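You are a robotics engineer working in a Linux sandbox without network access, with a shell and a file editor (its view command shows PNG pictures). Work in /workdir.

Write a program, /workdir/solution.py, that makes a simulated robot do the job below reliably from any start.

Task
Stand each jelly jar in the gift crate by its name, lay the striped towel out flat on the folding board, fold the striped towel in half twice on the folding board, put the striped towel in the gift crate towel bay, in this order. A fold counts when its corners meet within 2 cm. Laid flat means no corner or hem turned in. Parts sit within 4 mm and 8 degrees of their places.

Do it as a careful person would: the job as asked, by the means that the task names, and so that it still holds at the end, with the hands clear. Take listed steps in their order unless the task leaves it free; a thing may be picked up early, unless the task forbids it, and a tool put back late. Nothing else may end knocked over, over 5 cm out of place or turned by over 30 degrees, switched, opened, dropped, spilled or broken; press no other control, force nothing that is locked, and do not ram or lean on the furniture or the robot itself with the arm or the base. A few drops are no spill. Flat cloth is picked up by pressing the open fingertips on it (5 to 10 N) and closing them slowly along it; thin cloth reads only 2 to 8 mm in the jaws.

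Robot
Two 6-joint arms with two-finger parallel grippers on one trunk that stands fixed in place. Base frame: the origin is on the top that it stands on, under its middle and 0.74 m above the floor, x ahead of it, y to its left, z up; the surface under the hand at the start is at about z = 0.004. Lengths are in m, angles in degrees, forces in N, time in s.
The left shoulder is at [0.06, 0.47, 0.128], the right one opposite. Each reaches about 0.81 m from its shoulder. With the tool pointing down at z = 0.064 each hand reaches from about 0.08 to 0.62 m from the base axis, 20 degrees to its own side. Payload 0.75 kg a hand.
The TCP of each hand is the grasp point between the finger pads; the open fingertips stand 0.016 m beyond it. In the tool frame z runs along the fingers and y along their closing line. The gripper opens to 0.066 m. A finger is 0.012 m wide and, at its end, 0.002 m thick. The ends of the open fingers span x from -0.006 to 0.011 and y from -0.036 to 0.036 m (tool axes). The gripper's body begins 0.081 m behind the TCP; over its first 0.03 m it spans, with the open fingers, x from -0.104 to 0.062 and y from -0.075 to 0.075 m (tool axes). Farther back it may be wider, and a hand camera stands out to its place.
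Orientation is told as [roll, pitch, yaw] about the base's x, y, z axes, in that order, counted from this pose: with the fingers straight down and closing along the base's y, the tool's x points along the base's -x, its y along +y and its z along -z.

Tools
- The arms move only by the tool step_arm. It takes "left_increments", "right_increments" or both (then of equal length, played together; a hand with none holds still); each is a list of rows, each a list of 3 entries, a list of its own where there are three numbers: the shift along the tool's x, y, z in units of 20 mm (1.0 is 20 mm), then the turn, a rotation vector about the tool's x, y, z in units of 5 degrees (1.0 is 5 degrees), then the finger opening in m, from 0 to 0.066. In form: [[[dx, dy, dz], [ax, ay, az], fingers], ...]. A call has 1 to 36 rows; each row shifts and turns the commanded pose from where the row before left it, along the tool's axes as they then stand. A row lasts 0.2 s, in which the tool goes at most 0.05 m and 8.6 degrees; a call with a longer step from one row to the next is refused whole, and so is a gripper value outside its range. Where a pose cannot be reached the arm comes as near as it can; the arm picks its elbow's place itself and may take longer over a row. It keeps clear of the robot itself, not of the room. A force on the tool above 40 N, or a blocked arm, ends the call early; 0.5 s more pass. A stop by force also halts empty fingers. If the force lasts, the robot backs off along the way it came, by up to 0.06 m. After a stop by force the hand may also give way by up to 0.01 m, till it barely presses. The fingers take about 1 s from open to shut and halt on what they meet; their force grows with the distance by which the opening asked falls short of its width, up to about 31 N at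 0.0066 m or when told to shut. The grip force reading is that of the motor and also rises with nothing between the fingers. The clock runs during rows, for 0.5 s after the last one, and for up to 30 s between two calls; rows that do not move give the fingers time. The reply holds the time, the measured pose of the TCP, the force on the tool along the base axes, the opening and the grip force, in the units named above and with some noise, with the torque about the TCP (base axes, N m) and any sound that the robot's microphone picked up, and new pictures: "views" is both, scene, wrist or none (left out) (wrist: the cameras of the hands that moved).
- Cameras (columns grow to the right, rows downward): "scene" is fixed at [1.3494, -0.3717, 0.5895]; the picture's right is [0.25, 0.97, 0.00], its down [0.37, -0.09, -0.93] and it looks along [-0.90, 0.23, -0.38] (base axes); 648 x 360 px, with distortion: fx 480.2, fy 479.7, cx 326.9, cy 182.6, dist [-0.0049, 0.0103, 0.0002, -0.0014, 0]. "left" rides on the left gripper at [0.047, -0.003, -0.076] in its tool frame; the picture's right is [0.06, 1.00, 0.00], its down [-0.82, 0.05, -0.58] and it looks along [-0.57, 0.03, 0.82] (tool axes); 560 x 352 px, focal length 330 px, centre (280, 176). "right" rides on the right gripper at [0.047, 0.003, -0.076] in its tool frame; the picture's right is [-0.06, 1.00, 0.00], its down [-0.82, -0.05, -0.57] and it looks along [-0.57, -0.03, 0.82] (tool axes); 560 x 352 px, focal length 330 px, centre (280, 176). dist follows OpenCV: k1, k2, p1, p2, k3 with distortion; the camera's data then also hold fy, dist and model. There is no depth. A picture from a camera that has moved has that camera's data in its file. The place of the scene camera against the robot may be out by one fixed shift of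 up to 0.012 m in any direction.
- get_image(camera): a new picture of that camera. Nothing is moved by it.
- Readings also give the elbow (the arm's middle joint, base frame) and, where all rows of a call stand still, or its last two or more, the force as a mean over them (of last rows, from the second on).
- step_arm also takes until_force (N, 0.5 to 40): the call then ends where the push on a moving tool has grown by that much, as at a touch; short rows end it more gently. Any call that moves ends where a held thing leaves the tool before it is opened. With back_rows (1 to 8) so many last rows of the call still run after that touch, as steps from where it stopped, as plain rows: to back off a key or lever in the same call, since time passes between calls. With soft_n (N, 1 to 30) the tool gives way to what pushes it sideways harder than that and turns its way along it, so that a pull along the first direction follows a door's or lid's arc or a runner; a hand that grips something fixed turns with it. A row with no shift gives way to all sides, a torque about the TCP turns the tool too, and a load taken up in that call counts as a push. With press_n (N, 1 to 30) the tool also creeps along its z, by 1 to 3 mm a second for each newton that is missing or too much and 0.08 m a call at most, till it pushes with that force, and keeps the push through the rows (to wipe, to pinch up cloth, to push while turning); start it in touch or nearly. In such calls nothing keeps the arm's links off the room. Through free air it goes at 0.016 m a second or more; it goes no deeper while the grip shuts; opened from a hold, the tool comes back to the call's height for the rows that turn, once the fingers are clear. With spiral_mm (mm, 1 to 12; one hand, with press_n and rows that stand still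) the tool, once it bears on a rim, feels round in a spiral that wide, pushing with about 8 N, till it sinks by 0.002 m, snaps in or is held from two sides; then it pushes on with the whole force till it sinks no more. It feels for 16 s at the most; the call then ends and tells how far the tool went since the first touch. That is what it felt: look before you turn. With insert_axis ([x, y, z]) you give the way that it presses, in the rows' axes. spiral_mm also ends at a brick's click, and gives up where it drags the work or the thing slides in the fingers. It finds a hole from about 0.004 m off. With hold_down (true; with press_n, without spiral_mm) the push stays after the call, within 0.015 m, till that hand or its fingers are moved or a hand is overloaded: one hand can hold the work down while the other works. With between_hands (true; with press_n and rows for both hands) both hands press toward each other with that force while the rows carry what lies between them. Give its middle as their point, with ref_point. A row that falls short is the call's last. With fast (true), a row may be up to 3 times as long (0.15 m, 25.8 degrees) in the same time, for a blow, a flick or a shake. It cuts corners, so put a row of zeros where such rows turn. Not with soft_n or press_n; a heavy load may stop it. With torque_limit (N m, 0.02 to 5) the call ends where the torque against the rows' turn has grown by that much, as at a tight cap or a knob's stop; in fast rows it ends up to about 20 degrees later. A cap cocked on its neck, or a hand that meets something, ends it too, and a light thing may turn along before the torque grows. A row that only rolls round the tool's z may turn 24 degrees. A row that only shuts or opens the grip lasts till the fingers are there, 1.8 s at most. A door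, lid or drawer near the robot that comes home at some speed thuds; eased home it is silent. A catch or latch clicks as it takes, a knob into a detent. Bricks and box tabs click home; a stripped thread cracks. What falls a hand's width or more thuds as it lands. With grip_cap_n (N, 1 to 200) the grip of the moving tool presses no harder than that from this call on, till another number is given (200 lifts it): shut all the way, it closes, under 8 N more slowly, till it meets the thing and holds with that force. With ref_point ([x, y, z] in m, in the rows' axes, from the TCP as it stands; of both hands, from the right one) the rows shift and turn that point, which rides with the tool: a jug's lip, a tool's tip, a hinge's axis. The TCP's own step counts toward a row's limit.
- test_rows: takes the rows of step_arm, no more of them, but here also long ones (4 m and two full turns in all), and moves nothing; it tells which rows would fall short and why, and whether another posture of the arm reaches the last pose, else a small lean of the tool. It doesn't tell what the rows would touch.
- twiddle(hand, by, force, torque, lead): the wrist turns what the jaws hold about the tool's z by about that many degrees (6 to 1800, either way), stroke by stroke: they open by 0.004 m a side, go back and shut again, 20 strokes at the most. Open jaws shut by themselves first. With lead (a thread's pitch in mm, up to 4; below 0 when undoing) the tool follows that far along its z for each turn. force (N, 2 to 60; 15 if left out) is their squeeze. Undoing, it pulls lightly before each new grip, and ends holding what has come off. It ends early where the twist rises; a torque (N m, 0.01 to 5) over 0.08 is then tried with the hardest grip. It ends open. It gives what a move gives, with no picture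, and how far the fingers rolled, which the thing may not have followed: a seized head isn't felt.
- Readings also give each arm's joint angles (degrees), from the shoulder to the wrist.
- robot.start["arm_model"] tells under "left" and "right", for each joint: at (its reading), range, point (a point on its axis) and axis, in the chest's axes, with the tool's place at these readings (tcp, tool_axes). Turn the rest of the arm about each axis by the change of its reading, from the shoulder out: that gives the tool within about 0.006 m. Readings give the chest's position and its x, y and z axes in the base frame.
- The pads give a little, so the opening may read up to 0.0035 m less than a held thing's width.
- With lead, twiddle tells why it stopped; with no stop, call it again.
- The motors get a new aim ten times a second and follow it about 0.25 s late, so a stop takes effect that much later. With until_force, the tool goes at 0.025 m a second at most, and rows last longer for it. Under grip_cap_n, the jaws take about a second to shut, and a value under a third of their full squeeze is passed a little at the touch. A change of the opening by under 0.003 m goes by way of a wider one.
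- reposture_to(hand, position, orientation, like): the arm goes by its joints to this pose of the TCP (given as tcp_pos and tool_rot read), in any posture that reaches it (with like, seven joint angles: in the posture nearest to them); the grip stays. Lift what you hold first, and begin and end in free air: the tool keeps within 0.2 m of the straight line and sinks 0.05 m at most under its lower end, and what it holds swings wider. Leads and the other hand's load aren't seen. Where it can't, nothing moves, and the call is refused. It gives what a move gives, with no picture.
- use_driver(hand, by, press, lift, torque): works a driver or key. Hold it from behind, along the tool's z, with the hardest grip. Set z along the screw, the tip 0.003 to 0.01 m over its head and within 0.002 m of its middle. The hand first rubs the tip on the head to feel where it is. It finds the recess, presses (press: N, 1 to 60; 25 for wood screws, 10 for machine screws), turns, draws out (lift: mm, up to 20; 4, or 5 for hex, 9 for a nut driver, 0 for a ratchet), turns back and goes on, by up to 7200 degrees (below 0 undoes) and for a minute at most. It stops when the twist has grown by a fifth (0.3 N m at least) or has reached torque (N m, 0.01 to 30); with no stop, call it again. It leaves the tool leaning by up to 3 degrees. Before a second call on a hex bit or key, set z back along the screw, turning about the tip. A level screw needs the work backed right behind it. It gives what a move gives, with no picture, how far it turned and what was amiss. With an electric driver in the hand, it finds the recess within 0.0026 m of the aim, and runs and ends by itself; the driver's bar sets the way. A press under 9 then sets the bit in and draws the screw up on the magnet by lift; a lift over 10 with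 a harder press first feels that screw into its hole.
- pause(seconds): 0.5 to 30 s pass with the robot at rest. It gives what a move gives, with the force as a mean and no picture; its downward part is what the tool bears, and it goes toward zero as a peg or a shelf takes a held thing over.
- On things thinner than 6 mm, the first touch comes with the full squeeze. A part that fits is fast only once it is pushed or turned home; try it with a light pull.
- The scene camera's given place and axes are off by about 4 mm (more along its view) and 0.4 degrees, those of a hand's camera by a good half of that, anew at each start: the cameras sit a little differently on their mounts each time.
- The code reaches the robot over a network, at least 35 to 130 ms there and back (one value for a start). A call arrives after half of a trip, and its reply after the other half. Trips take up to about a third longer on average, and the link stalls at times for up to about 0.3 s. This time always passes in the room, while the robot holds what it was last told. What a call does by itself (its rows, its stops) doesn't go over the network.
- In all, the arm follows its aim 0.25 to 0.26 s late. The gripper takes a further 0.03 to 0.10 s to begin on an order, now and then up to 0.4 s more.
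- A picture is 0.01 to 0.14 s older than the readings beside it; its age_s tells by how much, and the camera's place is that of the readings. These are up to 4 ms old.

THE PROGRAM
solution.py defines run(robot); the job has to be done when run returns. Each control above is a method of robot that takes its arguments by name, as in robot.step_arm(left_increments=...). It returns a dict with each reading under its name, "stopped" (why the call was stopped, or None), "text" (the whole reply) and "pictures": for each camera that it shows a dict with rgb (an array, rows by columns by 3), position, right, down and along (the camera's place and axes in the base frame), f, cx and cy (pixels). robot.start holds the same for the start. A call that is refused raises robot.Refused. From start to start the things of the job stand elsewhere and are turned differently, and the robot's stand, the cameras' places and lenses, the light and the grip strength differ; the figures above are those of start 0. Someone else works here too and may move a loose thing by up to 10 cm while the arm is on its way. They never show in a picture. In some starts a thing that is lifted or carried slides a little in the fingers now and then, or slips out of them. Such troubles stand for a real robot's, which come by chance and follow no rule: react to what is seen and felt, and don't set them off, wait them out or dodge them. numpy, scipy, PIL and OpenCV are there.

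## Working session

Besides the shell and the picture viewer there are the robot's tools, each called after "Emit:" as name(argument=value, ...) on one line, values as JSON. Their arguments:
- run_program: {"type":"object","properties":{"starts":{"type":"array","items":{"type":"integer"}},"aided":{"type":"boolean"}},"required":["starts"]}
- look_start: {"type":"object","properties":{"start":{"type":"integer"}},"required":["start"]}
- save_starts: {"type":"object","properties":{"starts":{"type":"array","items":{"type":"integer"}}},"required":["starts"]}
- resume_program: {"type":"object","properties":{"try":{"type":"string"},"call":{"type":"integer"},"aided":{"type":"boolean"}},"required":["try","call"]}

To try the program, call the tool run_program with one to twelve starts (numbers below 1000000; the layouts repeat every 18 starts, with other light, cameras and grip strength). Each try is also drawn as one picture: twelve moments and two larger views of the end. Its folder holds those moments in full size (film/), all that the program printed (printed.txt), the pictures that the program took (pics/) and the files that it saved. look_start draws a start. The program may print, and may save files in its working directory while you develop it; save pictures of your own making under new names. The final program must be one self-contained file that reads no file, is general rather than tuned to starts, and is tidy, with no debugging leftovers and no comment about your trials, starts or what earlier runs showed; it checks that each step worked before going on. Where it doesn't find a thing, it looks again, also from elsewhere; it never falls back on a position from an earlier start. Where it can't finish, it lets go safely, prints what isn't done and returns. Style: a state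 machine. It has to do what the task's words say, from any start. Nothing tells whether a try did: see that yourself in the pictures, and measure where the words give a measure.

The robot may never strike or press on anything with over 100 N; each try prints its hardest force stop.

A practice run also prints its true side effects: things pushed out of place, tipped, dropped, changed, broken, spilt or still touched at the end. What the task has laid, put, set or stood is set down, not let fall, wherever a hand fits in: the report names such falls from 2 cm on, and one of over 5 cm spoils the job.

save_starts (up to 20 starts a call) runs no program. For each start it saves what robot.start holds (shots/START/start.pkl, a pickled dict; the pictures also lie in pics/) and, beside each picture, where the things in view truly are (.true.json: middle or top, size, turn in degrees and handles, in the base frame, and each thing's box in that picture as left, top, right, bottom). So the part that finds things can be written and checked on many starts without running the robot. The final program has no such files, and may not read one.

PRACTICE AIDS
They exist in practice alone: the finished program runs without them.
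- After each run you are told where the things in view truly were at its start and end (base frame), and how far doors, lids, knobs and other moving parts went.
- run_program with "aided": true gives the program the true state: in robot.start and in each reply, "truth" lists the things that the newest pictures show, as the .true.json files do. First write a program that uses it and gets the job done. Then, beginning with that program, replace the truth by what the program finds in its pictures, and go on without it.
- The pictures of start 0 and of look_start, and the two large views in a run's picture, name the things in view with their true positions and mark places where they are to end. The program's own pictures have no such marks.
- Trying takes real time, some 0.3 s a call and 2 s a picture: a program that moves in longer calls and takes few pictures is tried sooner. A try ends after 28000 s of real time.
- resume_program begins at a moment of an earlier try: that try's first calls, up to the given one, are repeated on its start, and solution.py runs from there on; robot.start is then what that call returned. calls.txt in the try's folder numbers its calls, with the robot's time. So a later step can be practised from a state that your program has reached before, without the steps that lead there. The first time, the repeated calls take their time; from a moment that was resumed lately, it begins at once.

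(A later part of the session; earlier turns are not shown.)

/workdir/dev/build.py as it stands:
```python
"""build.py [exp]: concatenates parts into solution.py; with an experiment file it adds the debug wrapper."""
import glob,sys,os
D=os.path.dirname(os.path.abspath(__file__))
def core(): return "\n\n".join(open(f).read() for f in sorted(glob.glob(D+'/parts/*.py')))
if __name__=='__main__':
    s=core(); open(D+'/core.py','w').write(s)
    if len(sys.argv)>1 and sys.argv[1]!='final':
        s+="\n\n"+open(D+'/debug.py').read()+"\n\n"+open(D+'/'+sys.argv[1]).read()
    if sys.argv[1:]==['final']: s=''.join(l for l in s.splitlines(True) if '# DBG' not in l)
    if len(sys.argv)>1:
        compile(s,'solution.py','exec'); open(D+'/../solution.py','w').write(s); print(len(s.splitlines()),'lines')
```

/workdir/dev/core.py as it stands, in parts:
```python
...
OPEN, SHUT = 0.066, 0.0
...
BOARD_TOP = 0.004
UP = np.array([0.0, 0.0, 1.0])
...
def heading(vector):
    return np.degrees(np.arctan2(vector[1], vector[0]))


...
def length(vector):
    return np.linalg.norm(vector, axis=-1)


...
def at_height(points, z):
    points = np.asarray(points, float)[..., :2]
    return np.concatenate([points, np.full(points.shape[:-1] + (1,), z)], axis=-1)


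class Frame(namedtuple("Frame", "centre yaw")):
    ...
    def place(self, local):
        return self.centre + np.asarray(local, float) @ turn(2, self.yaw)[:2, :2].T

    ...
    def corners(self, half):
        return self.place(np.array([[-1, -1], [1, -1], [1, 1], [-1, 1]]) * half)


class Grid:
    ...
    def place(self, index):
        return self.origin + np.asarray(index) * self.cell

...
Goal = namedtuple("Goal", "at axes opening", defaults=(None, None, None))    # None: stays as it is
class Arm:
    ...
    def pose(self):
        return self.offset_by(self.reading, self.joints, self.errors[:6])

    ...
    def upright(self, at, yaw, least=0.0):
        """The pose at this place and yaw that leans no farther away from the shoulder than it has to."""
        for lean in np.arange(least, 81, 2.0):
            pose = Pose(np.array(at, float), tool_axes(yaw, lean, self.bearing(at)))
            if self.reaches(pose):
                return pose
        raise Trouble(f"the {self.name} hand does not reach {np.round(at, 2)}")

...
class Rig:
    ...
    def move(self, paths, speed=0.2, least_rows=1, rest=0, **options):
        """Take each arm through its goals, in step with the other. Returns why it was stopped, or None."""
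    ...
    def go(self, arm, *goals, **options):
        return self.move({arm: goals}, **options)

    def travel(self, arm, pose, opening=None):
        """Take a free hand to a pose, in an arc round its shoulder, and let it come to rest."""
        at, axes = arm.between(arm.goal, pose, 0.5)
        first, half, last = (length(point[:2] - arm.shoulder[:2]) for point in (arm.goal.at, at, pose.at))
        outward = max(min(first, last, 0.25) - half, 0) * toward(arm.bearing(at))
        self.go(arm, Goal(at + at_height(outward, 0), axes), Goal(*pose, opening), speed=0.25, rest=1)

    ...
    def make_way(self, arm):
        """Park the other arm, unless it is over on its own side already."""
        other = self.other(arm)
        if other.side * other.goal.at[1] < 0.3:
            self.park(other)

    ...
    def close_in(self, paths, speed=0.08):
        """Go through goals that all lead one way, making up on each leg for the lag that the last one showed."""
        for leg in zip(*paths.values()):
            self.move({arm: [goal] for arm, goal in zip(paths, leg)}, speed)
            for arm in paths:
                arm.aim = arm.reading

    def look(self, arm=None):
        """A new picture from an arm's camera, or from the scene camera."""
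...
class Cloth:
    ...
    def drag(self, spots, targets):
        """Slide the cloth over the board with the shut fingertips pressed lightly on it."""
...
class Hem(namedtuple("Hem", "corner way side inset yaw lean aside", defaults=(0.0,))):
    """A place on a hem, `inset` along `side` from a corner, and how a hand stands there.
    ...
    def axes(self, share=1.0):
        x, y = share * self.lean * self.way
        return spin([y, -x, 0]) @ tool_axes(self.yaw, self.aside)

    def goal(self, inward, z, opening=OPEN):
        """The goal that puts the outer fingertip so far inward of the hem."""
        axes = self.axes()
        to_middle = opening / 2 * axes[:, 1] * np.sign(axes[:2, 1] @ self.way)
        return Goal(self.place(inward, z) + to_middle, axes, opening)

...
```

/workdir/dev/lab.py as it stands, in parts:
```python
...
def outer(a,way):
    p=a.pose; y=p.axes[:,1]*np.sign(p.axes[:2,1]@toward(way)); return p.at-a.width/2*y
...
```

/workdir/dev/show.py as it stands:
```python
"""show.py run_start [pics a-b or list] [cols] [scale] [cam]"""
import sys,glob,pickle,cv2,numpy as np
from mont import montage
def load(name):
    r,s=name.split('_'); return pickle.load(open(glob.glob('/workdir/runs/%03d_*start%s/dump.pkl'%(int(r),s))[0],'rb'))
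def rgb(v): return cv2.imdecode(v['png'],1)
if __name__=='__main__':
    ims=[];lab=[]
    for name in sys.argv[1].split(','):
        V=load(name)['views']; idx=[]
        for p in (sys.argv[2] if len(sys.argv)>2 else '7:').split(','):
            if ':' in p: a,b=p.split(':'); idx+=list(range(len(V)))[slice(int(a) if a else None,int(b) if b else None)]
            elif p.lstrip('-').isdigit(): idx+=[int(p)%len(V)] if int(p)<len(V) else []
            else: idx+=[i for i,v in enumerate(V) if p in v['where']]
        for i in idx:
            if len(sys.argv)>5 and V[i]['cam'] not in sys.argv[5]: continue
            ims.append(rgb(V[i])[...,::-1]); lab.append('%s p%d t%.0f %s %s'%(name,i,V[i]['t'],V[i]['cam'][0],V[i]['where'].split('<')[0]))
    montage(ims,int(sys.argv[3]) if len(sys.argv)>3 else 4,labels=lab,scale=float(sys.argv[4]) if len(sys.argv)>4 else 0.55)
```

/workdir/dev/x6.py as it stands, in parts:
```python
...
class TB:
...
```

```bash
cd /workdir/dev; cat x.py | cut -c1-260; for d in ../runs/0{13..18}_start16 ../runs/02{4,5}_start11 ../runs/030_start11; do echo "== $d"; cut -c1-230 $d/printed.txt | head -16; done
```

```text
exec(open('/workdir/dev/common.py').read())
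PRESS=None; ACROSS=True
def pairs(rig):
    C=true_corners(rig); t=rig.robot.truth['striped towel']
    return 'pairs 0-1 %.3f 2-3 %.3f | 0-3 %.3f 1-2 %.3f'%tuple(length(C[a]-C[b]) for a,b in((0,1),(2,3),(0,3),(1,2)))+' open %.2f top %.3f '%(t['lies_open'],t['top_z'])+str(C.tolist())
def see(cloth,name,at=(0,0.01),distance=0.47):
    o=cloth.overview(cloth.board.place(at),distance=distance); print(name,pairs(cloth.rig)); dbg(name,pairs(cloth.rig)); return o
def fold1(cloth,box,short,zend,peak=0.075):
    rig=cloth.rig; L,R=rig.arms
    tips=cloth.take({L:(box.tips[3],edge_grip(box.across)),R:(box.tips[0],edge_grip(box.across))})
    if not tips: return False
    rig.look(R)
    ways={}
    for a,k in((L,2),(R,1)):
        s=a.goal.at[:2]; e=box.tips[k].at-short*box.across-a.side*0.014*box.along
        ways[a]=[(*(s+u*(e-s)),z,box.frame.yaw-90*a.side) for u,z in((0.1,0.05),(0.3,peak*0.9),(0.5,peak),(0.7,peak*0.9),(0.9,zend+0.025),(1,zend))]
    cloth.carry({a:w[:3] for a,w in ways.items()},0.12); rig.look(R)
    cloth.carry({a:w[3:] for a,w in ways.items()},0.12); rig.settle([L,R],0.003,1); rig.look(); rig.look(R)
    rig.move({a:[Goal(opening=0.05)] for a in(L,R)},least_rows=5,rest=2); rig.look(R); rig.look(L)
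    rig.move({a:[a.upright(a.goal.at+0.06*UP,yaw_and_lean(a.goal.axes)[0])] for a in(L,R)},0.12); rig.look(R); rig.look(L); cloth.shifts={}
    rig.park(L)
    return True
def fold2(cloth,box,short,zend,peak=0.12):
    rig=cloth.rig; L,R=rig.arms; way=box.along
    s=box.frame.centre-way*(box.size[1]/2-0.036); e=box.frame.centre+way*(box.size[1]/2-short)
    if not cloth.pinch({R:Grip(s,toward(box.frame.yaw),0.024*way,0.056)}): cloth.put_down([R]); return False
    rig.look(R); h=box.frame.yaw; s=R.goal.at[:2]
    P=[cloth.held(R,[*(s+u*(e-s)),z],h) for u,z in((0.1,0.06),(0.3,peak*0.9),(0.5,peak),(0.7,peak*0.9),(0.9,zend+0.035),(1,zend))]
    rig.go(R,*P[:3],speed=0.12); rig.look(); rig.look(R)
    rig.go(R,*P[3:],speed=0.12); rig.look(); rig.look(R)
    rig.go(R,Goal(opening=0.05),least_rows=5,rest=2); rig.look(R)
    rig.go(R,R.upright(R.goal.at+0.06*UP,yaw_and_lean(R.goal.axes)[0]),speed=0.12); rig.look(R); return True
def stow(cloth,o,bay):
    rig=cloth.rig; L,R=rig.arms; lo,hi=np.percentile(o.points,[1,99],axis=0); rig.park(R)
    if not cloth.pinch({L:Grip(np.array([lo[0]+0.02,(lo[1]+hi[1])/2+0.01]),toward(-90),np.zeros(2),0.066)}): cloth.put_down([L]); return False
    x,y=L.goal.at[:2]; cloth.carry({L:[(x+0.02,y,0.08,-90),(x+0.03,y,0.17,-90)]},0.1); rig.look(); rig.look(L)
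    cloth.carry({L:[(*bay,0.17,-45),(bay[0],bay[1]+0.07,0.15,0),(bay[0],bay[1]+0.065,0.11,0),(bay[0],bay[1]+0.02,0.06,0),(bay[0],bay[1]-0.025,0.02,0)]},0.1); rig.look()
    cloth.release([L]); cloth.overview(bay,L,0.35,(0,)); print('stow',pairs(rig)); return True
def drag(cloth,spots,shift,force=4,opening=0.05,yaw=None):
    rig=cloth.rig; arms=list(spots); poses={}
    for a,p in spots.items():
        y=heading(shift) if yaw is None else yaw
        y=min((y,y+180),key=lambda y:abs(a.roll(p,y)))
        P=[a.level(at_height(p+s,BOARD_TOP),y,40) for s in(0*shift,shift)]
        poses[a]=Pose(at_height(p,BOARD_TOP),min(P,key=lambda q:-q.axes[2,2]).axes); dbg('DRAG',a.name,yaw_and_lean(poses[a].axes))
    rig.move({a:[Goal(*a.upright(p.at+0.06*UP,yaw_and_lean(p.axes)[0]),opening),Goal(p.at+0.02*UP,p.axes)] for a,p in poses.items()})
    rig.settle(arms,0.003,1)
    rig.move({a:[Goal(p.at+0.006*UP)] for a,p in poses.items()},speed=0.05)
    rig.move({a:[Goal()] for a in arms},least_rows=5,press_n=force)
    rig.move({a:[Goal(a.goal.at+at_height(shift,0))] for a in arms},speed=0.04,press_n=force); rig.look(rig.right)
    rig.move({a:[a.upright(a.goal.at+0.06*UP,yaw_and_lean(a.goal.axes)[0])] for a in arms},0.12)
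def mid1(cloth,box,span=0.13):
    rig=cloth.rig; L,R=rig.arms
    if not cloth.pinch({a:Grip(box.frame.place([0,a.side*span]),-a.side*box.along,np.zeros(2),0.06) for a in(L,R)}): print('miss',L.width,R.width); return False
    print('widths',L.width,R.width); rig.look(R); c=cloth.board.centre
    W=lambda path:{a:[(c[0]+x,c[1]+a.side*span,z,-90*a.side) for x,z in path] for a in(L,R)}
    cloth.carry({a:[(*a.goal.at[:2],0.13,box.frame.yaw-90*a.side)] for a in(L,R)},0.1); rig.look(); rig.look(R); print('up',pairs(rig))
    cloth.carry(W([(0.08,0.13),(0.06,0.105),(0.02,0.075),(-0.04,0.03),(-0.06,0.014)]),0.1); rig.settle([L,R],0.003,1); rig.look(R)
    cloth.release([L,R]); rig.look(R); rig.park(L); return True
def mid2(cloth,box,off=0.0):
    rig=cloth.rig; L,R=rig.arms; c=cloth.board.centre
    if not cloth.pinch({R:Grip(box.frame.place([off,0]),box.across,np.zeros(2),0.062)}): print('miss',R.width); return False
    print('width',R.width); rig.look(R); x=c[0]
    cloth.carry({R:[(*R.goal.at[:2],0.185,box.frame.yaw)]},0.1); rig.look(); rig.look(R); print('up',pairs(rig))
    e=min(c[1]+0.16,0.04)
    cloth.carry({R:[(x,e+y,z,0) for y,z in((-0.21,0.185),(-0.18,0.155),(-0.125,0.115),(-0.025,0.04),(0,0.018))]},0.1); rig.look(R)
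    cloth.release([R]); rig.look(R); return True
def stow2(cloth,box,bay):
    rig=cloth.rig; L,R=rig.arms; rig.park(R)
    if not cloth.pinch({L:Grip(box.frame.place([0,box.size[1]/2-0.016]),-box.along,np.zeros(2),0.064)}): print('miss',L.width); return False
    print('width',L.width); rig.look(L); x,y=L.goal.at[:2]
    cloth.carry({L:[(x,y-0.04,0.12,-90),(x,y-0.06,0.235,-90)]},0.1); rig.look(); rig.look(L); print('up',pairs(rig))
    cloth.carry({L:[(bay[0],bay[1]-0.05,0.235,-45)]+[(bay[0]+x,bay[1],z,0) for x,z in((0.095,0.23),(0.095,0.19),(0.08,0.165),(0.03,0.12),(-0.06,0.045),(-0.08,0.022))]},0.1); rig.look(); rig.look(L)
    cloth.release([L]); cloth.overview(bay,L,0.35,(0,)); print('stow',pairs(rig)); return True
def st(a): p=a.pose; return 'tilt %.2f z %.1f Fz %.1f Tx %.2f xy %s w %.1f'%(np.degrees(np.arcsin(p.axes[2,1])),p.at[2]*1e3,a.force[2],a.twist,p.at[:2].round(4),a.width*1e3)
def spread4(rig):
    C=true_corners(rig); return 'spread %.3f'%max(length(a-b) for a in C for b in C)
def lay_fold(cloth,ends,way,hang,lean=40,yaws=None):
    """ends: arm -> xy where the fingertips end; way: unit direction of the lay"""
    rig=cloth.rig; arms=list(ends); h=heading(way)
    def P(a,run,z,l):
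        at=at_height(ends[a]+run*way,z); yaw=yaws[a]
        for extra in range(0,40,2):
            lv=-l*way+extra*toward(a.bearing(at)); p=Pose(at,tool_axes(yaw,length(lv),heading(lv)))
            if a.reaches(p): return p
        raise Trouble('reach')
    path=[(-hang-0.06,hang+0.035,0),(-hang-0.04,hang+0.008,0.1*lean),(-0.75*hang-0.02,0.75*hang,0.4*lean),(-0.05,0.035,lean),(-0.025,0.012,lean),(0,0.011,lean)]
    rig.move({a:[P(a,*path[0])] for a in arms},0.1); rig.look(); print('up',pairs(rig))
    rig.move({a:[P(a,*p) for p in path[1:]] for a in arms},0.1); rig.look(rig.right); print('down',pairs(rig))
    def up(a): y=a.goal.axes[:,1]; return y*np.sign(y[2])
    rig.move({a:[Goal(a.goal.at+0.011*up(a),None,0.024)] for a in arms},least_rows=3,rest=2); rig.look(rig.right)
    rig.move({a:[Goal(a.goal.at+at_height(0.035*way,0.006)),Goal(a.goal.at+at_height(0.04*way,0.07))] for a in arms},0.08); rig.look(rig.right); cloth.shifts={}
def mid1(cloth,box,span=0.13):
    rig=cloth.rig; L,R=rig.arms
    if not cloth.pinch({a:Grip(box.frame.place([0,a.side*span]),-a.side*box.along,np.zeros(2),0.06) for a in(L,R)}): print('miss',L.width,R.width); return False
    print('widths',L.width,R.width); c=cloth.board.centre
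    cloth.carry({a:[(*a.goal.at[:2],0.14,box.frame.yaw-90*a.side)] for a in(L,R)},0.1)
    lay_fold(cloth,{a:c+[-0.04,0.005+a.side*span] for a in(L,R)},toward(180),0.1,40,{L:-90,R:90}); rig.park(L); return True
def mid2(cloth,box,off=0.0):
    rig=cloth.rig; L,R=rig.arms; c=cloth.board.centre
    if not cloth.pinch({R:Grip(box.frame.place([off,0]),box.across,np.zeros(2),0.062)}): print('miss',R.width); return False
    print('width',R.width)
    cloth.carry({R:[(*R.goal.at[:2],0.2,box.frame.yaw)]},0.1)
    lay_fold(cloth,{R:np.array([c[0]-0.06,min(c[1]+0.12,-0.03)])},toward(180),0.155,40,{R:90}); return True
def stow3(cloth,o,bay):
    rig=cloth.rig; L,R=rig.arms; rig.park(R); lo,hi=np.percentile(o.points,[1,99],axis=0); print(lo,hi)
    if not cloth.pinch({L:Grip(np.array([lo[0]+0.004+0.028,(lo[1]+hi[1])/2]),toward(-90),np.zeros(2),0.058)}): print('miss',L.width); return False
    print('width',L.width); rig.look(L); x,y=L.goal.at[:2]
    cloth.carry({L:[(x+0.04,y,0.1,-90),(x+0.06,y,0.21,-90)]},0.1); rig.look(); rig.look(L); print('up',pairs(rig))
    cloth.carry({L:[(bay[0]+x,bay[1],z,-90) for x,z in((0.09,0.21),(0.09,0.165),(0.075,0.135),(0.03,0.1),(-0.05,0.04),(-0.075,0.016))]},0.1); rig.look(); rig.look(L); print('down',pairs(rig))
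    rig.go(L,Goal(opening=0.04),least_rows=4,rest=2); rig.look(L); rig.go(L,Goal(L.goal.at+0.07*UP),speed=0.1); rig.look(L)
    cloth.overview(bay,L,0.35,(-90,)); print('stow',pairs(rig),spread4(rig))
    drag(cloth,{L:bay+[0.01,0]},0.04*toward(0))
    cloth.overview(bay,L,0.35,(-90,)); print('dragged',pairs(rig),spread4(rig)); return True
== ../runs/013_start16
flat pairs 0-1 0.240 2-3 0.246 | 0-3 0.347 1-2 0.355 open 0.96 top 0.018 [[0.217, -0.297, 0.005], [0.457, -0.301, 0.005], [0.458, 0.054, 0.006], [0.212, 0.05, 0.005]]
[0.2405 0.3535] [0.0055 0.0009 0.3544 0.3504]
== ../runs/014_start16
flat pairs 0-1 0.240 2-3 0.246 | 0-3 0.347 1-2 0.355 open 0.96 top 0.018 [[0.217, -0.297, 0.005], [0.457, -0.301, 0.005], [0.458, 0.054, 0.006], [0.212, 0.05, 0.005]]
[0.2411 0.355 ] [0.005  0.0015 0.0041 0.0051]
drag pairs 0-1 0.253 2-3 0.251 | 0-3 0.349 1-2 0.347 open 0.97 top 0.014 [[0.236, -0.297, 0.005], [0.489, -0.298, 0.001], [0.493, 0.049, 0.004], [0.242, 0.052, 0.008]]
[0.2502 0.3513] [0.0032 0.0026 0.0039 0.003 ]
back pairs 0-1 0.250 2-3 0.252 | 0-3 0.351 1-2 0.353 open 1.00 top 0.012 [[0.178, -0.292, 0.005], [0.428, -0.303, 0.005], [0.442, 0.05, 0.007], [0.19, 0.059, 0.005]]
[0.2515 0.3523] [0.0053 0.001  0.0013 0.0026]
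fold1 pairs 0-1 0.067 2-3 0.062 | 0-3 0.344 1-2 0.352 open 0.51 top 0.030 [[0.352, -0.299, 0.009], [0.419, -0.304, 0.005], [0.443, 0.047, 0.006], [0.384, 0.043, 0.023]]
[0.1269 0.3552] [0.0053 0.0029 0.0083 0.0015]
fold2 pairs 0-1 0.055 2-3 0.062 | 0-3 0.089 1-2 0.163 open 0.26 top 0.049 [[0.357, -0.041, 0.022], [0.368, -0.092, 0.038], [0.433, 0.054, 0.006], [0.372, 0.046, 0.013]]
stow pairs 0-1 0.070 2-3 0.057 | 0-3 0.113 1-2 0.174 open 0.26 top 0.056 [[0.356, 0.195, 0.029], [0.389, 0.256, 0.019], [0.422, 0.086, 0.001], [0.365, 0.085, 0.006]]
== ../runs/015_start16
back pairs 0-1 0.253 2-3 0.253 | 0-3 0.349 1-2 0.353 open 0.99 top 0.012 [[0.177, -0.293, 0.005], [0.43, -0.302, 0.005], [0.441, 0.051, 0.007], [0.188, 0.056, 0.01]]
[0.2517 0.3528] [0.0033 0.0013 0.002  0.0016]
miss 0.0019 0.0
== ../runs/016_start16
== ../runs/017_start16
back pairs 0-1 0.251 2-3 0.252 | 0-3 0.349 1-2 0.353 open 1.00 top 0.012 [[0.18, -0.292, 0.005], [0.431, -0.3, 0.005], [0.44, 0.053, 0.007], [0.188, 0.057, 0.01]]
[0.2513 0.3529] [0.0038 0.0009 0.0016 0.002 ]
widths 0.0026 0.0019
up pairs 0-1 0.014 2-3 0.083 | 0-3 0.344 1-2 0.348 open 0.17 top 0.138 [[0.301, -0.292, 0.023], [0.315, -0.293, 0.024], [0.36, 0.052, 0.025], [0.277, 0.051, 0.025]]
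fold1 pairs 0-1 0.014 2-3 0.011 | 0-3 0.348 1-2 0.351 open 0.46 top 0.038 [[0.327, -0.317, 0.005], [0.341, -0.318, 0.005], [0.355, 0.033, 0.008], [0.345, 0.031, 0.005]]
[0.1174 0.356 ] [0.0036 0.0035 0.0022 0.0046]
width 0.0033
up pairs 0-1 0.005 2-3 0.026 | 0-3 0.013 1-2 0.029 open 0.09 top 0.187 [[0.321, -0.148, 0.005], [0.326, -0.15, 0.005], [0.351, -0.137, 0.013], [0.325, -0.136, 0.008]]
fold2 pairs 0-1 0.015 2-3 0.025 | 0-3 0.009 1-2 0.017 open 0.26 top 0.044 [[0.355, -0.15, 0.005], [0.37, -0.15, 0.005], [0.379, -0.135, 0.005], [0.355, -0.141, 0.006]]
[0.1226 0.1859] [0.0114 0.0085 0.0022 0.0039]
width 0.0044
up pairs 0-1 0.023 2-3 0.073 | 0-3 0.046 1-2 0.091 open 0.13 top 0.231 [[0.339, -0.116, 0.109], [0.357, -0.108, 0.121], [0.361, -0.058, 0.045], [0.379, -0.093, 0.107]]
stow pairs 0-1 0.039 2-3 0.064 | 0-3 0.079 1-2 0.034 open 0.22 top 0.044 [[0.42, 0.219, 0.007], [0.405, 0.255, 0.007], [0.404, 0.221, 0.007], [0.342, 0.212, 0.018]]
== ../runs/018_start16
back pairs 0-1 0.252 2-3 0.253 | 0-3 0.350 1-2 0.354 open 1.00 top 0.012 [[0.178, -0.293, 0.005], [0.43, -0.302, 0.005], [0.44, 0.052, 0.007], [0.187, 0.057, 0.01]]
[0.2515 0.3532] [0.003  0.0015 0.0018 0.0018]
widths 0.0022 0.0026
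up pairs 0-1 0.019 2-3 0.026 | 0-3 0.350 1-2 0.351 open 0.11 top 0.144 [[0.418, -0.332, 0.042], [0.435, -0.325, 0.036], [0.446, 0.026, 0.022], [0.425, 0.016, 0.01]]
down pairs 0-1 0.014 2-3 0.019 | 0-3 0.353 1-2 0.356 open 0.47 top 0.025 [[0.352, -0.331, 0.005], [0.362, -0.321, 0.005], [0.379, 0.034, 0.014], [0.391, 0.02, 0.008]]
fold1 pairs 0-1 0.013 2-3 0.018 | 0-3 0.351 1-2 0.353 open 0.50 top 0.028 [[0.355, -0.332, 0.005], [0.364, -0.322, 0.005], [0.381, 0.031, 0.013], [0.392, 0.017, 0.008]]
[0.1269 0.3605] [0.0128 0.0176 0.0112 0.008 ]
width 0.0019
up pairs 0-1 0.185 2-3 0.116 | 0-3 0.114 1-2 0.021 open 0.16 top 0.195 [[0.424, -0.162, 0.005], [0.475, 0.015, 0.019], [0.454, 0.019, 0.019], [0.371, -0.061, 0.005]]
down pairs 0-1 0.175 2-3 0.105 | 0-3 0.134 1-2 0.021 open 0.28 top 0.064 [[0.421, -0.156, 0.01], [0.41, 0.019, 0.005], [0.407, -0.002, 0.005], [0.323, -0.065, 0.006]]
fold2 pairs 0-1 0.179 2-3 0.106 | 0-3 0.134 1-2 0.024 open 0.28 top 0.069 [[0.421, -0.156, 0.01], [0.411, 0.023, 0.005], [0.408, -0.001, 0.005], [0.323, -0.065, 0.006]]
spread 0.179
[ 0.2362 -0.1561] [0.4102 0.0259]
width 0.0041
up pairs 0-1 0.108 2-3 0.065 | 0-3 0.061 1-2 0.013 open 0.14 top 0.208 [[0.337, -0.153, 0.047], [0.345, -0.045, 0.048], [0.333, -0.042, 0.044], [0.305, -0.101, 0.04]]
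down pairs 0-1 0.159 2-3 0.076 | 0-3 0.106 1-2 0.018 open 0.23 top 0.050 [[0.417, 0.106, 0.007], [0.372, 0.258, 0.008], [0.39, 0.261, 0.007], [0.357, 0.193, 0.013]]
== ../runs/024_start11
waterfall(s,0.004,0.056,10,1,4)
start t310 [306,45,9] [312,36,7] [324,-314,17] [324,-305,12] | top 17 open 0.52 spread 360 w []
pinched t322 [296,25,13] [300,24,29] [324,-314,15] [325,-305,6] | top 39 open 0.47 spread 340 w [6.5]
hang t332 [293,85,340] [294,89,354] [338,67,29] [299,55,22] | top 363 open 0.07 spread 334 w [6.1]
half t336 [314,-112,189] [315,-103,201] [326,41,5] [309,42,6] | top 218 open 0.27 spread 243 w [6.1]
down t342 [294,27,14] [304,27,22] [328,40,5] [310,41,6] | top 48 open 0.27 spread 37 w [4.4]
pressed t343 [298,23,12] [307,22,20] [330,36,5] [313,37,6] | top 48 open 0.27 spread 35 w [4.4]
opened t346 [295,31,15] [313,3,44] [329,41,5] [312,43,6] | top 48 open 0.27 spread 57 w []
end t347 [295,41,8] [309,38,24] [328,46,5] [310,48,6] | top 48 open 0.27 spread 34 w []
real 126 13:31:51
== ../runs/025_start11
classic(s,0.004,0.056,10,1,0)
start t310 [306,45,9] [312,36,7] [324,-314,17] [324,-305,12] | top 17 open 0.52 spread 360 w []
pinched t322 [305,37,9] [310,28,7] [309,-295,19] [309,-293,18] | top 38 open 0.47 spread 332 w [9.2]
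down t332 [305,37,9] [310,28,7] [295,-63,58] [330,-145,13] | top 78 open 0.30 spread 184 w [9.2]
opened t334 [305,37,9] [310,28,7] [301,-29,24] [331,-145,5] | top 41 open 0.31 spread 184 w []
end t335 [305,37,9] [310,28,7] [301,-29,24] [331,-145,5] | top 41 open 0.31 spread 184 w []
real 80 13:34:00
== ../runs/030_start11
trials(s,[(15,0.02,0.01),(30,0.02,0.005),(45,0.022,0.003,0.05),(30,0.03,0.01,0.05)])
start t310 [306,45,9] [312,36,7] [324,-314,17] [324,-305,12] | top 17 open 0.52 spread 360 w []
(15, 0.02, 0.01)
 pushed None t319 [306,45,9] [312,36,7] [318,-313,19] [321,-303,9] | top 24 open 0.51 spread 358 w []
 lifted t323 [307,39,9] [313,28,6] [317,-276,74] [313,-278,66] | top 91 open 0.45 spread 322 w [3.1]
 released t327 [307,39,9] [312,28,6] [321,-313,6] [322,-306,9] | top 24 open 0.50 spread 352 w []
(30, 0.02, 0.005)
 pushed None t334 [307,39,9] [312,28,6] [319,-312,5] [322,-306,9] | top 26 open 0.50 spread 351 w []
 lifted t338 [306,38,9] [312,27,6] [318,-283,66] [310,-286,55] | top 87 open 0.46 spread 327 w [3.1]
 released t342 [306,38,9] [312,27,6] [323,-315,5] [319,-306,5] | top 24 open 0.50 spread 353 w []
(45, 0.022, 0.003, 0.05)
 pushed None t349 [306,38,9] [312,27,6] [323,-315,5] [319,-306,5] | top 25 open 0.50 spread 353 w []
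 lifted t353 [306,38,9] [312,27,6] [318,-292,60] [310,-290,50] | top 84 open 0.46 spread 334 w [3.4]
 released t357 [306,38,9] [312,27,6] [329,-308,6] [323,-306,5] | top 24 open 0.50 spread 347 w []
(30, 0.03, 0.01, 0.05)
 pushed None t364 [306,38,9] [312,27,6] [325,-308,7] [323,-304,5] | top 27 open 0.49 spread 347 w []
```

```bash
cd /workdir/dev; cat >> x7.py <<'E'
def scoops(s,hems,path,opening=0.04,force=3,pics=True):
    rig=s.rig; out={a:[] for a in hems}
    def info(tag=''):
        for a,h in hems.items():
            o=outer(a,heading(h.way)); out[a].append('%sd%.0f z%.1f w%.1f'%(tag,1e3*(o[:2]-h.place(0,0)[:2])@h.way,1e3*o[2],1e3*a.width))
    for a,h in hems.items():
        if a.goal.at[2]>0.1 and length(a.goal.at-h.place(0,0.05))>0.15: rig.travel(a,a.upright(h.place(0.02,0.1),h.yaw),opening)
    rig.move({a:[h.goal(-0.01,0.04,opening)] for a,h in hems.items()})
    rig.close_in({a:[h.goal(-0.01,BOARD_TOP+z,opening) for z in(0.022,0.011,0.005)] for a,h in hems.items()},0.15)
    rig.move({a:[Goal()] for a in hems},least_rows=4,press_n=force); info('touch ')
    floor=lambda a:a.pose.at[2]-a.width/2*abs(a.pose.axes[2,1])
    for d,z,o,press in path:
        rig.move({a:[h.goal(d,floor(a)+z,opening if o is None else o)] for a,h in hems.items()},speed=0.025,least_rows=2 if o is None else 6,rest=0 if o is None else 2,**(dict(press_n=press) if press else {})); info()
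        if pics and o is None: [rig.look(a) for a in hems]
    for a in hems: print(' ',a.name,' |'.join(out[a]))
def depth(s,a,h):
    C=s.C; c=C[length(C-a.pose.at).argmin()]; return mm((c-a.pose.at)@a.pose.axes)
def probe(s,L):
    rig,R=s.rig,s.R; s.see('start',None); rig.make_way(R)
    for which,lean,aside,path,k in L:
        box=TB(s.C)
        h={'near':Hem(box.corners[0],box.across,box.along,0.025,heading(box.along),lean,aside),
           'right':Hem(box.corners[1],box.along,-box.across,0.025,heading(box.across),lean,aside)}[which]
        print(which,lean,aside,path,k); scoops(s,{R:h},path,**k); at=R.pose.at
        rig.go(R,Goal(at+0.03*UP,h.axes()),speed=0.1); s.see('  up',R); print('  corner in tool',depth(s,R,h))
        rig.go(R,Goal(h.place(0.012,0.009)),speed=0.08); rig.go(R,h.goal(-0.02,0.009,0.02),least_rows=5); rig.go(R,h.goal(-0.02,0.05,0.04)); s.see('  back',R)
P1=[(0.016,0,None,3),(0.02,0.003,SHUT,0)]
E
echo "probe(s,[('near',45,0,P1,{}),('right',35,0,P1,{}),('near',40,20,P1,{}),('right',25,0,P1,{}),('near',30,0,P1,{}),('right',45,0,P1,{})])" > queue.txt; python3 build.py x7.py
```

```text
1928 lines
```

Emit:
resume_program(try="022_start11", call=196, aided=true)

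```text
start 11: the program ran to its end; ended at 363 s after 86 calls; force stops 1, the hardest at 44 N; side effects: none; picture: runs/041_start11/film.png
truly, at the start (base frame, m): cherry jelly jar middle [0.015, 0.235, 0.032], turned 152.0 degrees; peach jelly jar middle [0.153, 0.11, 0.032], turned -51.0 degrees; grape jelly jar middle [0.081, 0.314, 0.032], turned 58.0 degrees; mint jelly jar middle [0.139, 0.228, 0.032], turned 98.0 degrees; striped towel middle [0.398, -0.468, 0.018], its own corners [[0.317, -0.56, 0.001], [0.326, -0.5, 0.001], [0.388, -0.358, 0.004], [0.419, -0.487, 0.025]], 28% lying open; folding board top [0.31, -0.145, 0.004], turned 90.0 degrees; gift crate towel bay top [0.345, 0.192, 0.006], turned 90.0 degrees; gift crate middle [0.345, 0.24, 0.021], turned 90.0 degrees
truly, at the end (base frame, m): cherry jelly jar middle [0.254, 0.353, 0.038], turned -146.0 degrees; peach jelly jar middle [0.315, 0.355, 0.038], turned -14.0 degrees; grape jelly jar middle [0.377, 0.355, 0.038], turned 111.0 degrees; mint jelly jar middle [0.439, 0.353, 0.038], turned 130.0 degrees; striped towel middle [0.296, -0.167, 0.006], its own corners [[0.185, 0.022, 0.005], [0.438, -0.009, 0.005], [0.396, -0.347, 0.005], [0.189, -0.312, 0.005]], 96% lying open; gift crate middle [0.345, 0.24, 0.021], turned 90.0 degrees
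probe(s,[('near',45,0,P1,{}),('right',35,0,P1,{}),('near',40,20,P1,{}),('right',25,0,P1,{}),('near',30,0,P1,{}),('right',45,0,P1,{})])
start t261 [166,39,5] [422,41,5] [431,-314,9] [180,-310,5] | top 14 open 0.99 spread 441 w []
near 45 0 [(0.016, 0, None, 3), (0.02, 0.003, 0.0, 0)] {}
  right touch d-9 z6.3 w39.8 |d12 z6.0 w39.8 |d22 z10.9 w2.4
  up t278 [166,39,5] [422,41,5] [431,-314,9] [214,-304,36] | top 48 open 0.97 spread 441 w [2.4]
  corner in tool [18, -5, 11]
  back t282 [166,39,5] [422,41,5] [427,-315,9] [204,-301,5] | top 20 open 0.98 spread 440 w []
right 35 0 [(0.016, 0, None, 3), (0.02, 0.003, 0.0, 0)] {}
  right touch d-11 z4.2 w39.8 |d13 z4.8 w39.8 |d25 z8.5 w2.0
  up t295 [170,38,5] [425,34,5] [427,-290,26] [214,-301,5] | top 42 open 0.96 spread 417 w [2.0]
  corner in tool [-29, -3, 3]
  back t299 [177,28,5] [432,23,5] [429,-321,5] [219,-305,5] | top 22 open 0.96 spread 430 w []
near 40 20 [(0.016, 0, None, 3), (0.02, 0.003, 0.0, 0)] {}
  right touch d-9 z9.1 w39.1 |d9 z8.7 w39.1 |d24 z14.2 w0.0
  up t312 [176,27,5] [432,23,5] [434,-322,7] [229,-309,5] | top 22 open 0.96 spread 434 w [0.0]
  corner in tool [32, 34, 6]
  back t315 [179,32,5] [432,8,5] [408,-345,9] [192,-311,5] | top 17 open 0.99 spread 441 w []
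right 25 0 [(0.016, 0, None, 3), (0.02, 0.003, 0.0, 0)] {}
  right touch d-10 z2.7 w39.4 |d-8 z-0.0 w41.1 |d-9 z-0.1 w24.8
  up t328 [185,24,5] [437,-5,5] [402,-345,28] [192,-312,5] | top 28 open 0.97 spread 429 w [1.7]
  corner in tool [-24, 3, -3]
  back t331 [185,24,5] [437,-5,5] [412,-348,9] [197,-315,5] | top 15 open 0.98 spread 436 w []
near 30 0 [(0.016, 0, None, 3), (0.02, 0.003, 0.0, 0)] {}
  right touch d-9 z7.3 w40.1 |d11 z6.7 w39.8 |d24 z10.7 w2.0
  up t343 [180,18,5] [436,-3,5] [416,-351,9] [229,-324,13] | top 43 open 0.92 spread 438 w [2.0]
  corner in tool [30, 6, 26]
  back t347 [182,20,5] [436,-3,5] [403,-356,9] [188,-309,5] | top 14 open 0.98 spread 436 w []
right 45 0 [(0.016, 0, None, 3), (0.02, 0.003, 0.0, 0)] {}
  right touch d-9 z5.3 w39.8 |d2 z3.0 w39.8 |d32 z8.0 w2.0
  up t360 [182,21,5] [436,-4,5] [395,-315,33] [189,-311,5] | top 48 open 0.94 spread 399 w [2.0]
  corner in tool [-26, -3, -4]
  back t363 [185,22,5] [438,-9,5] [396,-347,5] [189,-312,5] | top 22 open 0.96 spread 425 w []
real 240 16:28:11
```

```bash
cd /workdir/dev; python3 show.py 41_11 '1:' 6 0.55
```

```text
(no output)
```

View /workdir/tmp/m.png

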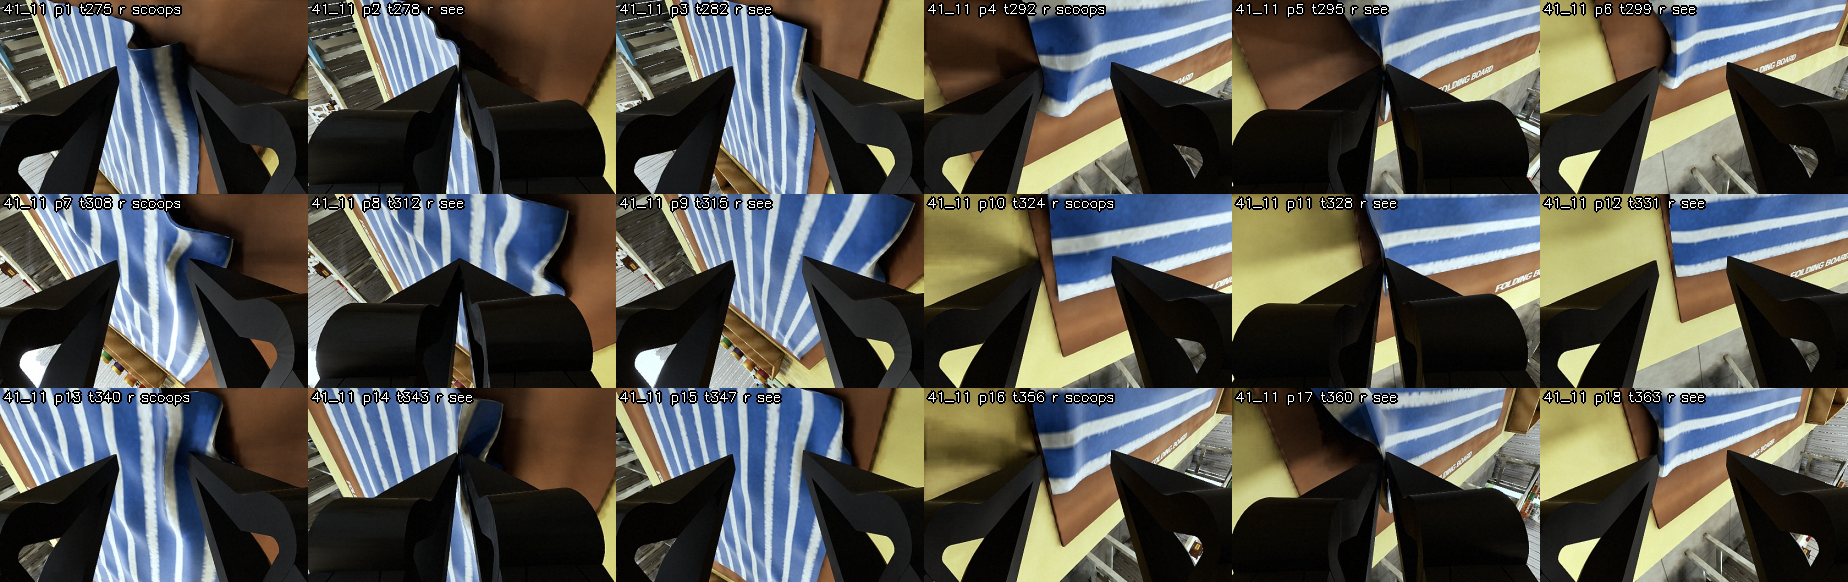

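```bash
cd /workdir/dev; cat >> x7.py <<'E'
def forward(s,x=0.228):
    box=TB(s.see('start',None)); L,R=s.rig.arms
    spots={a:c-0.018*box.across-a.side*0.02*box.along for a,c in((L,box.corners[2]),(R,box.corners[1]))}
    s.cloth.drag(spots,{a:spots[a]+[x-n[0]+0.003,a.side*0.006] for a,n in((L,box.corners[3]),(R,box.corners[0]))}); s.see('forward',None)
def near_hems(s,lean,inset):
    box=TB(s.C); L,R=s.rig.arms
    return {a:Hem(c,box.across,-a.side*box.along,inset,heading(-a.side*box.along),lean) for a,c in((L,box.corners[3]),(R,box.corners[0]))}
def rebite(s,hems,up=0.017,back=0.0,deeper=0.013,gap=0.009):
    rig=s.rig
    rig.move({a:[Goal(a.pose.at+up*UP-at_height(back*h.way,0),h.axes())] for a,h in hems.items()},speed=0.06)
    s.see('  first',s.R); print('  corner in tool',[depth(s,a,h) for a,h in hems.items()])
    rig.move({a:[Goal(a.goal.at+0.003*a.goal.axes[:,2],None,gap),Goal(a.goal.at+deeper*a.goal.axes[:,2])] for a in hems},speed=0.03,least_rows=2)
    rig.move({a:[Goal(opening=SHUT)] for a in hems},rest=3)
def probe2(s,Ls):
    rig=s.rig; forward(s)
    for lean,inset,path,re in Ls:
        hems=near_hems(s,lean,inset); print(lean,inset,path,re); scoops(s,hems,path)
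        if re is not None: rebite(s,hems,**re)
        rig.move({a:[Goal(at_height(h.place(0,0),0.04),h.axes())] for a,h in hems.items()},speed=0.1); rig.look(s.L); s.see('  up',s.R); print('  corner in tool',[depth(s,a,h) for a,h in hems.items()])
        rig.move({a:[Goal(h.place(0.012,0.012))] for a,h in hems.items()},speed=0.08); rig.move({a:[h.goal(-0.02,0.012,0.02)] for a,h in hems.items()},least_rows=5)
        rig.move({a:[h.goal(-0.02,0.05,0.04)] for a,h in hems.items()}); s.see('  back',None)
P2=[(0.008,0,None,3),(0.014,0.01,None,0),(0.026,0.0,None,0),(0.028,0.002,SHUT,0)]
E
echo "probe2(s,[(35,0.013,P1,{}),(35,0.013,P2,None),(35,0.025,P1,{}),(35,0.025,P2,None)])" > queue.txt; python3 build.py x7.py
```

```text
1950 lines
```

Emit:
resume_program(try="022_start11", call=196, aided=true)

```text
start 11: the program ran to its end; ended at 343 s after 93 calls; force stops 2, the hardest at 45 N; side effects: none; picture: runs/042_start11/film.png
truly, at the start (base frame, m): cherry jelly jar middle [0.015, 0.235, 0.032], turned 152.0 degrees; peach jelly jar middle [0.153, 0.11, 0.032], turned -51.0 degrees; grape jelly jar middle [0.081, 0.314, 0.032], turned 58.0 degrees; mint jelly jar middle [0.139, 0.228, 0.032], turned 98.0 degrees; striped towel middle [0.398, -0.468, 0.018], its own corners [[0.317, -0.56, 0.001], [0.326, -0.5, 0.001], [0.388, -0.358, 0.004], [0.419, -0.487, 0.025]], 28% lying open; folding board top [0.31, -0.145, 0.004], turned 90.0 degrees; gift crate towel bay top [0.345, 0.192, 0.006], turned 90.0 degrees; gift crate middle [0.345, 0.24, 0.021], turned 90.0 degrees
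truly, at the end (base frame, m): cherry jelly jar middle [0.254, 0.353, 0.038], turned -146.0 degrees; peach jelly jar middle [0.315, 0.355, 0.038], turned -14.0 degrees; grape jelly jar middle [0.377, 0.355, 0.038], turned 111.0 degrees; mint jelly jar middle [0.439, 0.353, 0.038], turned 130.0 degrees; striped towel middle [0.33, -0.124, 0.007], its own corners [[0.213, 0.054, 0.005], [0.432, 0.056, 0.005], [0.469, -0.294, 0.009], [0.221, -0.297, 0.007]], 94% lying open; folding board top [0.31, -0.145, 0.004], turned 90.0 degrees; gift crate middle [0.345, 0.24, 0.021], turned 90.0 degrees
robe2(s,[(35,0.013,P1,{}),(35,0.013,P2,None),(35,0.025,P1,{}),(35,0.025,P2,None)])
start t261 [166,39,5] [422,41,5] [431,-314,9] [180,-310,5] | top 14 open 0.99 spread 441 w []
forward t274 [219,44,5] [475,39,4] [475,-316,9] [223,-306,5] | top 14 open 1.00 spread 442 w [8.2, 7.5]
35 0.013 [(0.016, 0, None, 3), (0.02, 0.003, 0.0, 0)] {}
  left touch d-10 z4.5 w39.8 |d-10 z4.4 w39.8 |d16 z9.9 w0.0
  right touch d-9 z6.2 w40.1 |d-6 z5.5 w40.1 |d18 z7.7 w0.0
  first t285 [219,44,5] [475,39,4] [475,-316,9] [225,-306,5] | top 12 open 1.00 spread 442 w [0.0, 0.0]
  corner in tool [[9, -21, 1], [8, 20, 4]]
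  up t289 [219,44,5] [475,39,4] [475,-316,9] [225,-306,5] | top 12 open 1.00 spread 442 w [0.0, 0.0]
  corner in tool [[9, -17, 21], [8, 15, 27]]
  back t292 [219,44,5] [475,39,4] [475,-316,9] [225,-306,5] | top 12 open 1.00 spread 442 w []
35 0.013 [(0.008, 0, None, 3), (0.014, 0.01, None, 0), (0.026, 0.0, None, 0), (0.028, 0.002, 0.0, 0)] None
  left touch d-8 z4.8 w39.4 |d-6 z5.0 w39.8 |d9 z5.6 w39.8 |d20 z5.9 w39.8 |d28 z12.6 w1.4
  right touch d-9 z5.9 w40.5 |d-6 z5.4 w40.5 |d9 z10.9 w40.5 |d21 z8.9 w40.5 |d29 z12.5 w0.0
  up t305 [222,42,27] [453,46,5] [478,-309,9] [224,-306,5] | top 36 open 0.96 spread 435 w [1.4, 0.0]
  corner in tool [[6, 1, 5], [12, 20, 26]]
  back t309 [224,36,5] [450,47,5] [478,-308,9] [224,-306,5] | top 20 open 0.97 spread 428 w []
35 0.025 [(0.016, 0, None, 3), (0.02, 0.003, 0.0, 0)] {}
  left touch d-8 z5.9 w40.1 |d12 z6.0 w40.1 |d29 z7.1 w3.4
  right touch d-7 z6.7 w39.8 |d12 z5.3 w39.8 |d25 z11.7 w2.0
  first t318 [257,45,15] [451,46,5] [470,-310,8] [249,-299,5] | top 30 open 0.88 spread 414 w [3.4, 2.0]
  corner in tool [[27, 2, -2], [19, 12, 16]]
  up t323 [230,45,31] [425,57,5] [471,-295,8] [218,-298,5] | top 42 open 0.91 spread 417 w [2.7, 0.0]
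  corner in tool [[27, 2, -6], [19, 28, 23]]
  back t327 [221,42,7] [428,56,5] [470,-295,9] [219,-300,5] | top 27 open 0.94 spread 419 w []
35 0.025 [(0.008, 0, None, 3), (0.014, 0.01, None, 0), (0.026, 0.0, None, 0), (0.028, 0.002, 0.0, 0)] None
  left touch d-6 z6.9 w40.1 |d-3 z7.1 w39.8 |d17 z6.8 w40.5 |d28 z7.0 w40.1 |d39 z7.0 w0.0
  right touch d-10 z4.9 w39.8 |d-0 z7.0 w39.8 |d14 z17.0 w39.8 |d25 z20.0 w39.8 |d32 z28.3 w0.0
  up t340 [251,49,5] [428,57,5] [470,-297,9] [219,-296,8] | top 28 open 0.89 spread 410 w [0.0, 0.0]
  corner in tool [[19, 7, 27], [25, 24, 27]]
  back t343 [213,54,5] [432,56,5] [469,-294,9] [221,-297,7] | top 22 open 0.94 spread 432 w []
real 280 16:36:20
```

```bash
cd /workdir/dev; python3 show.py 42_11 '1:' 6 0.52
```

```text
(no output)
```

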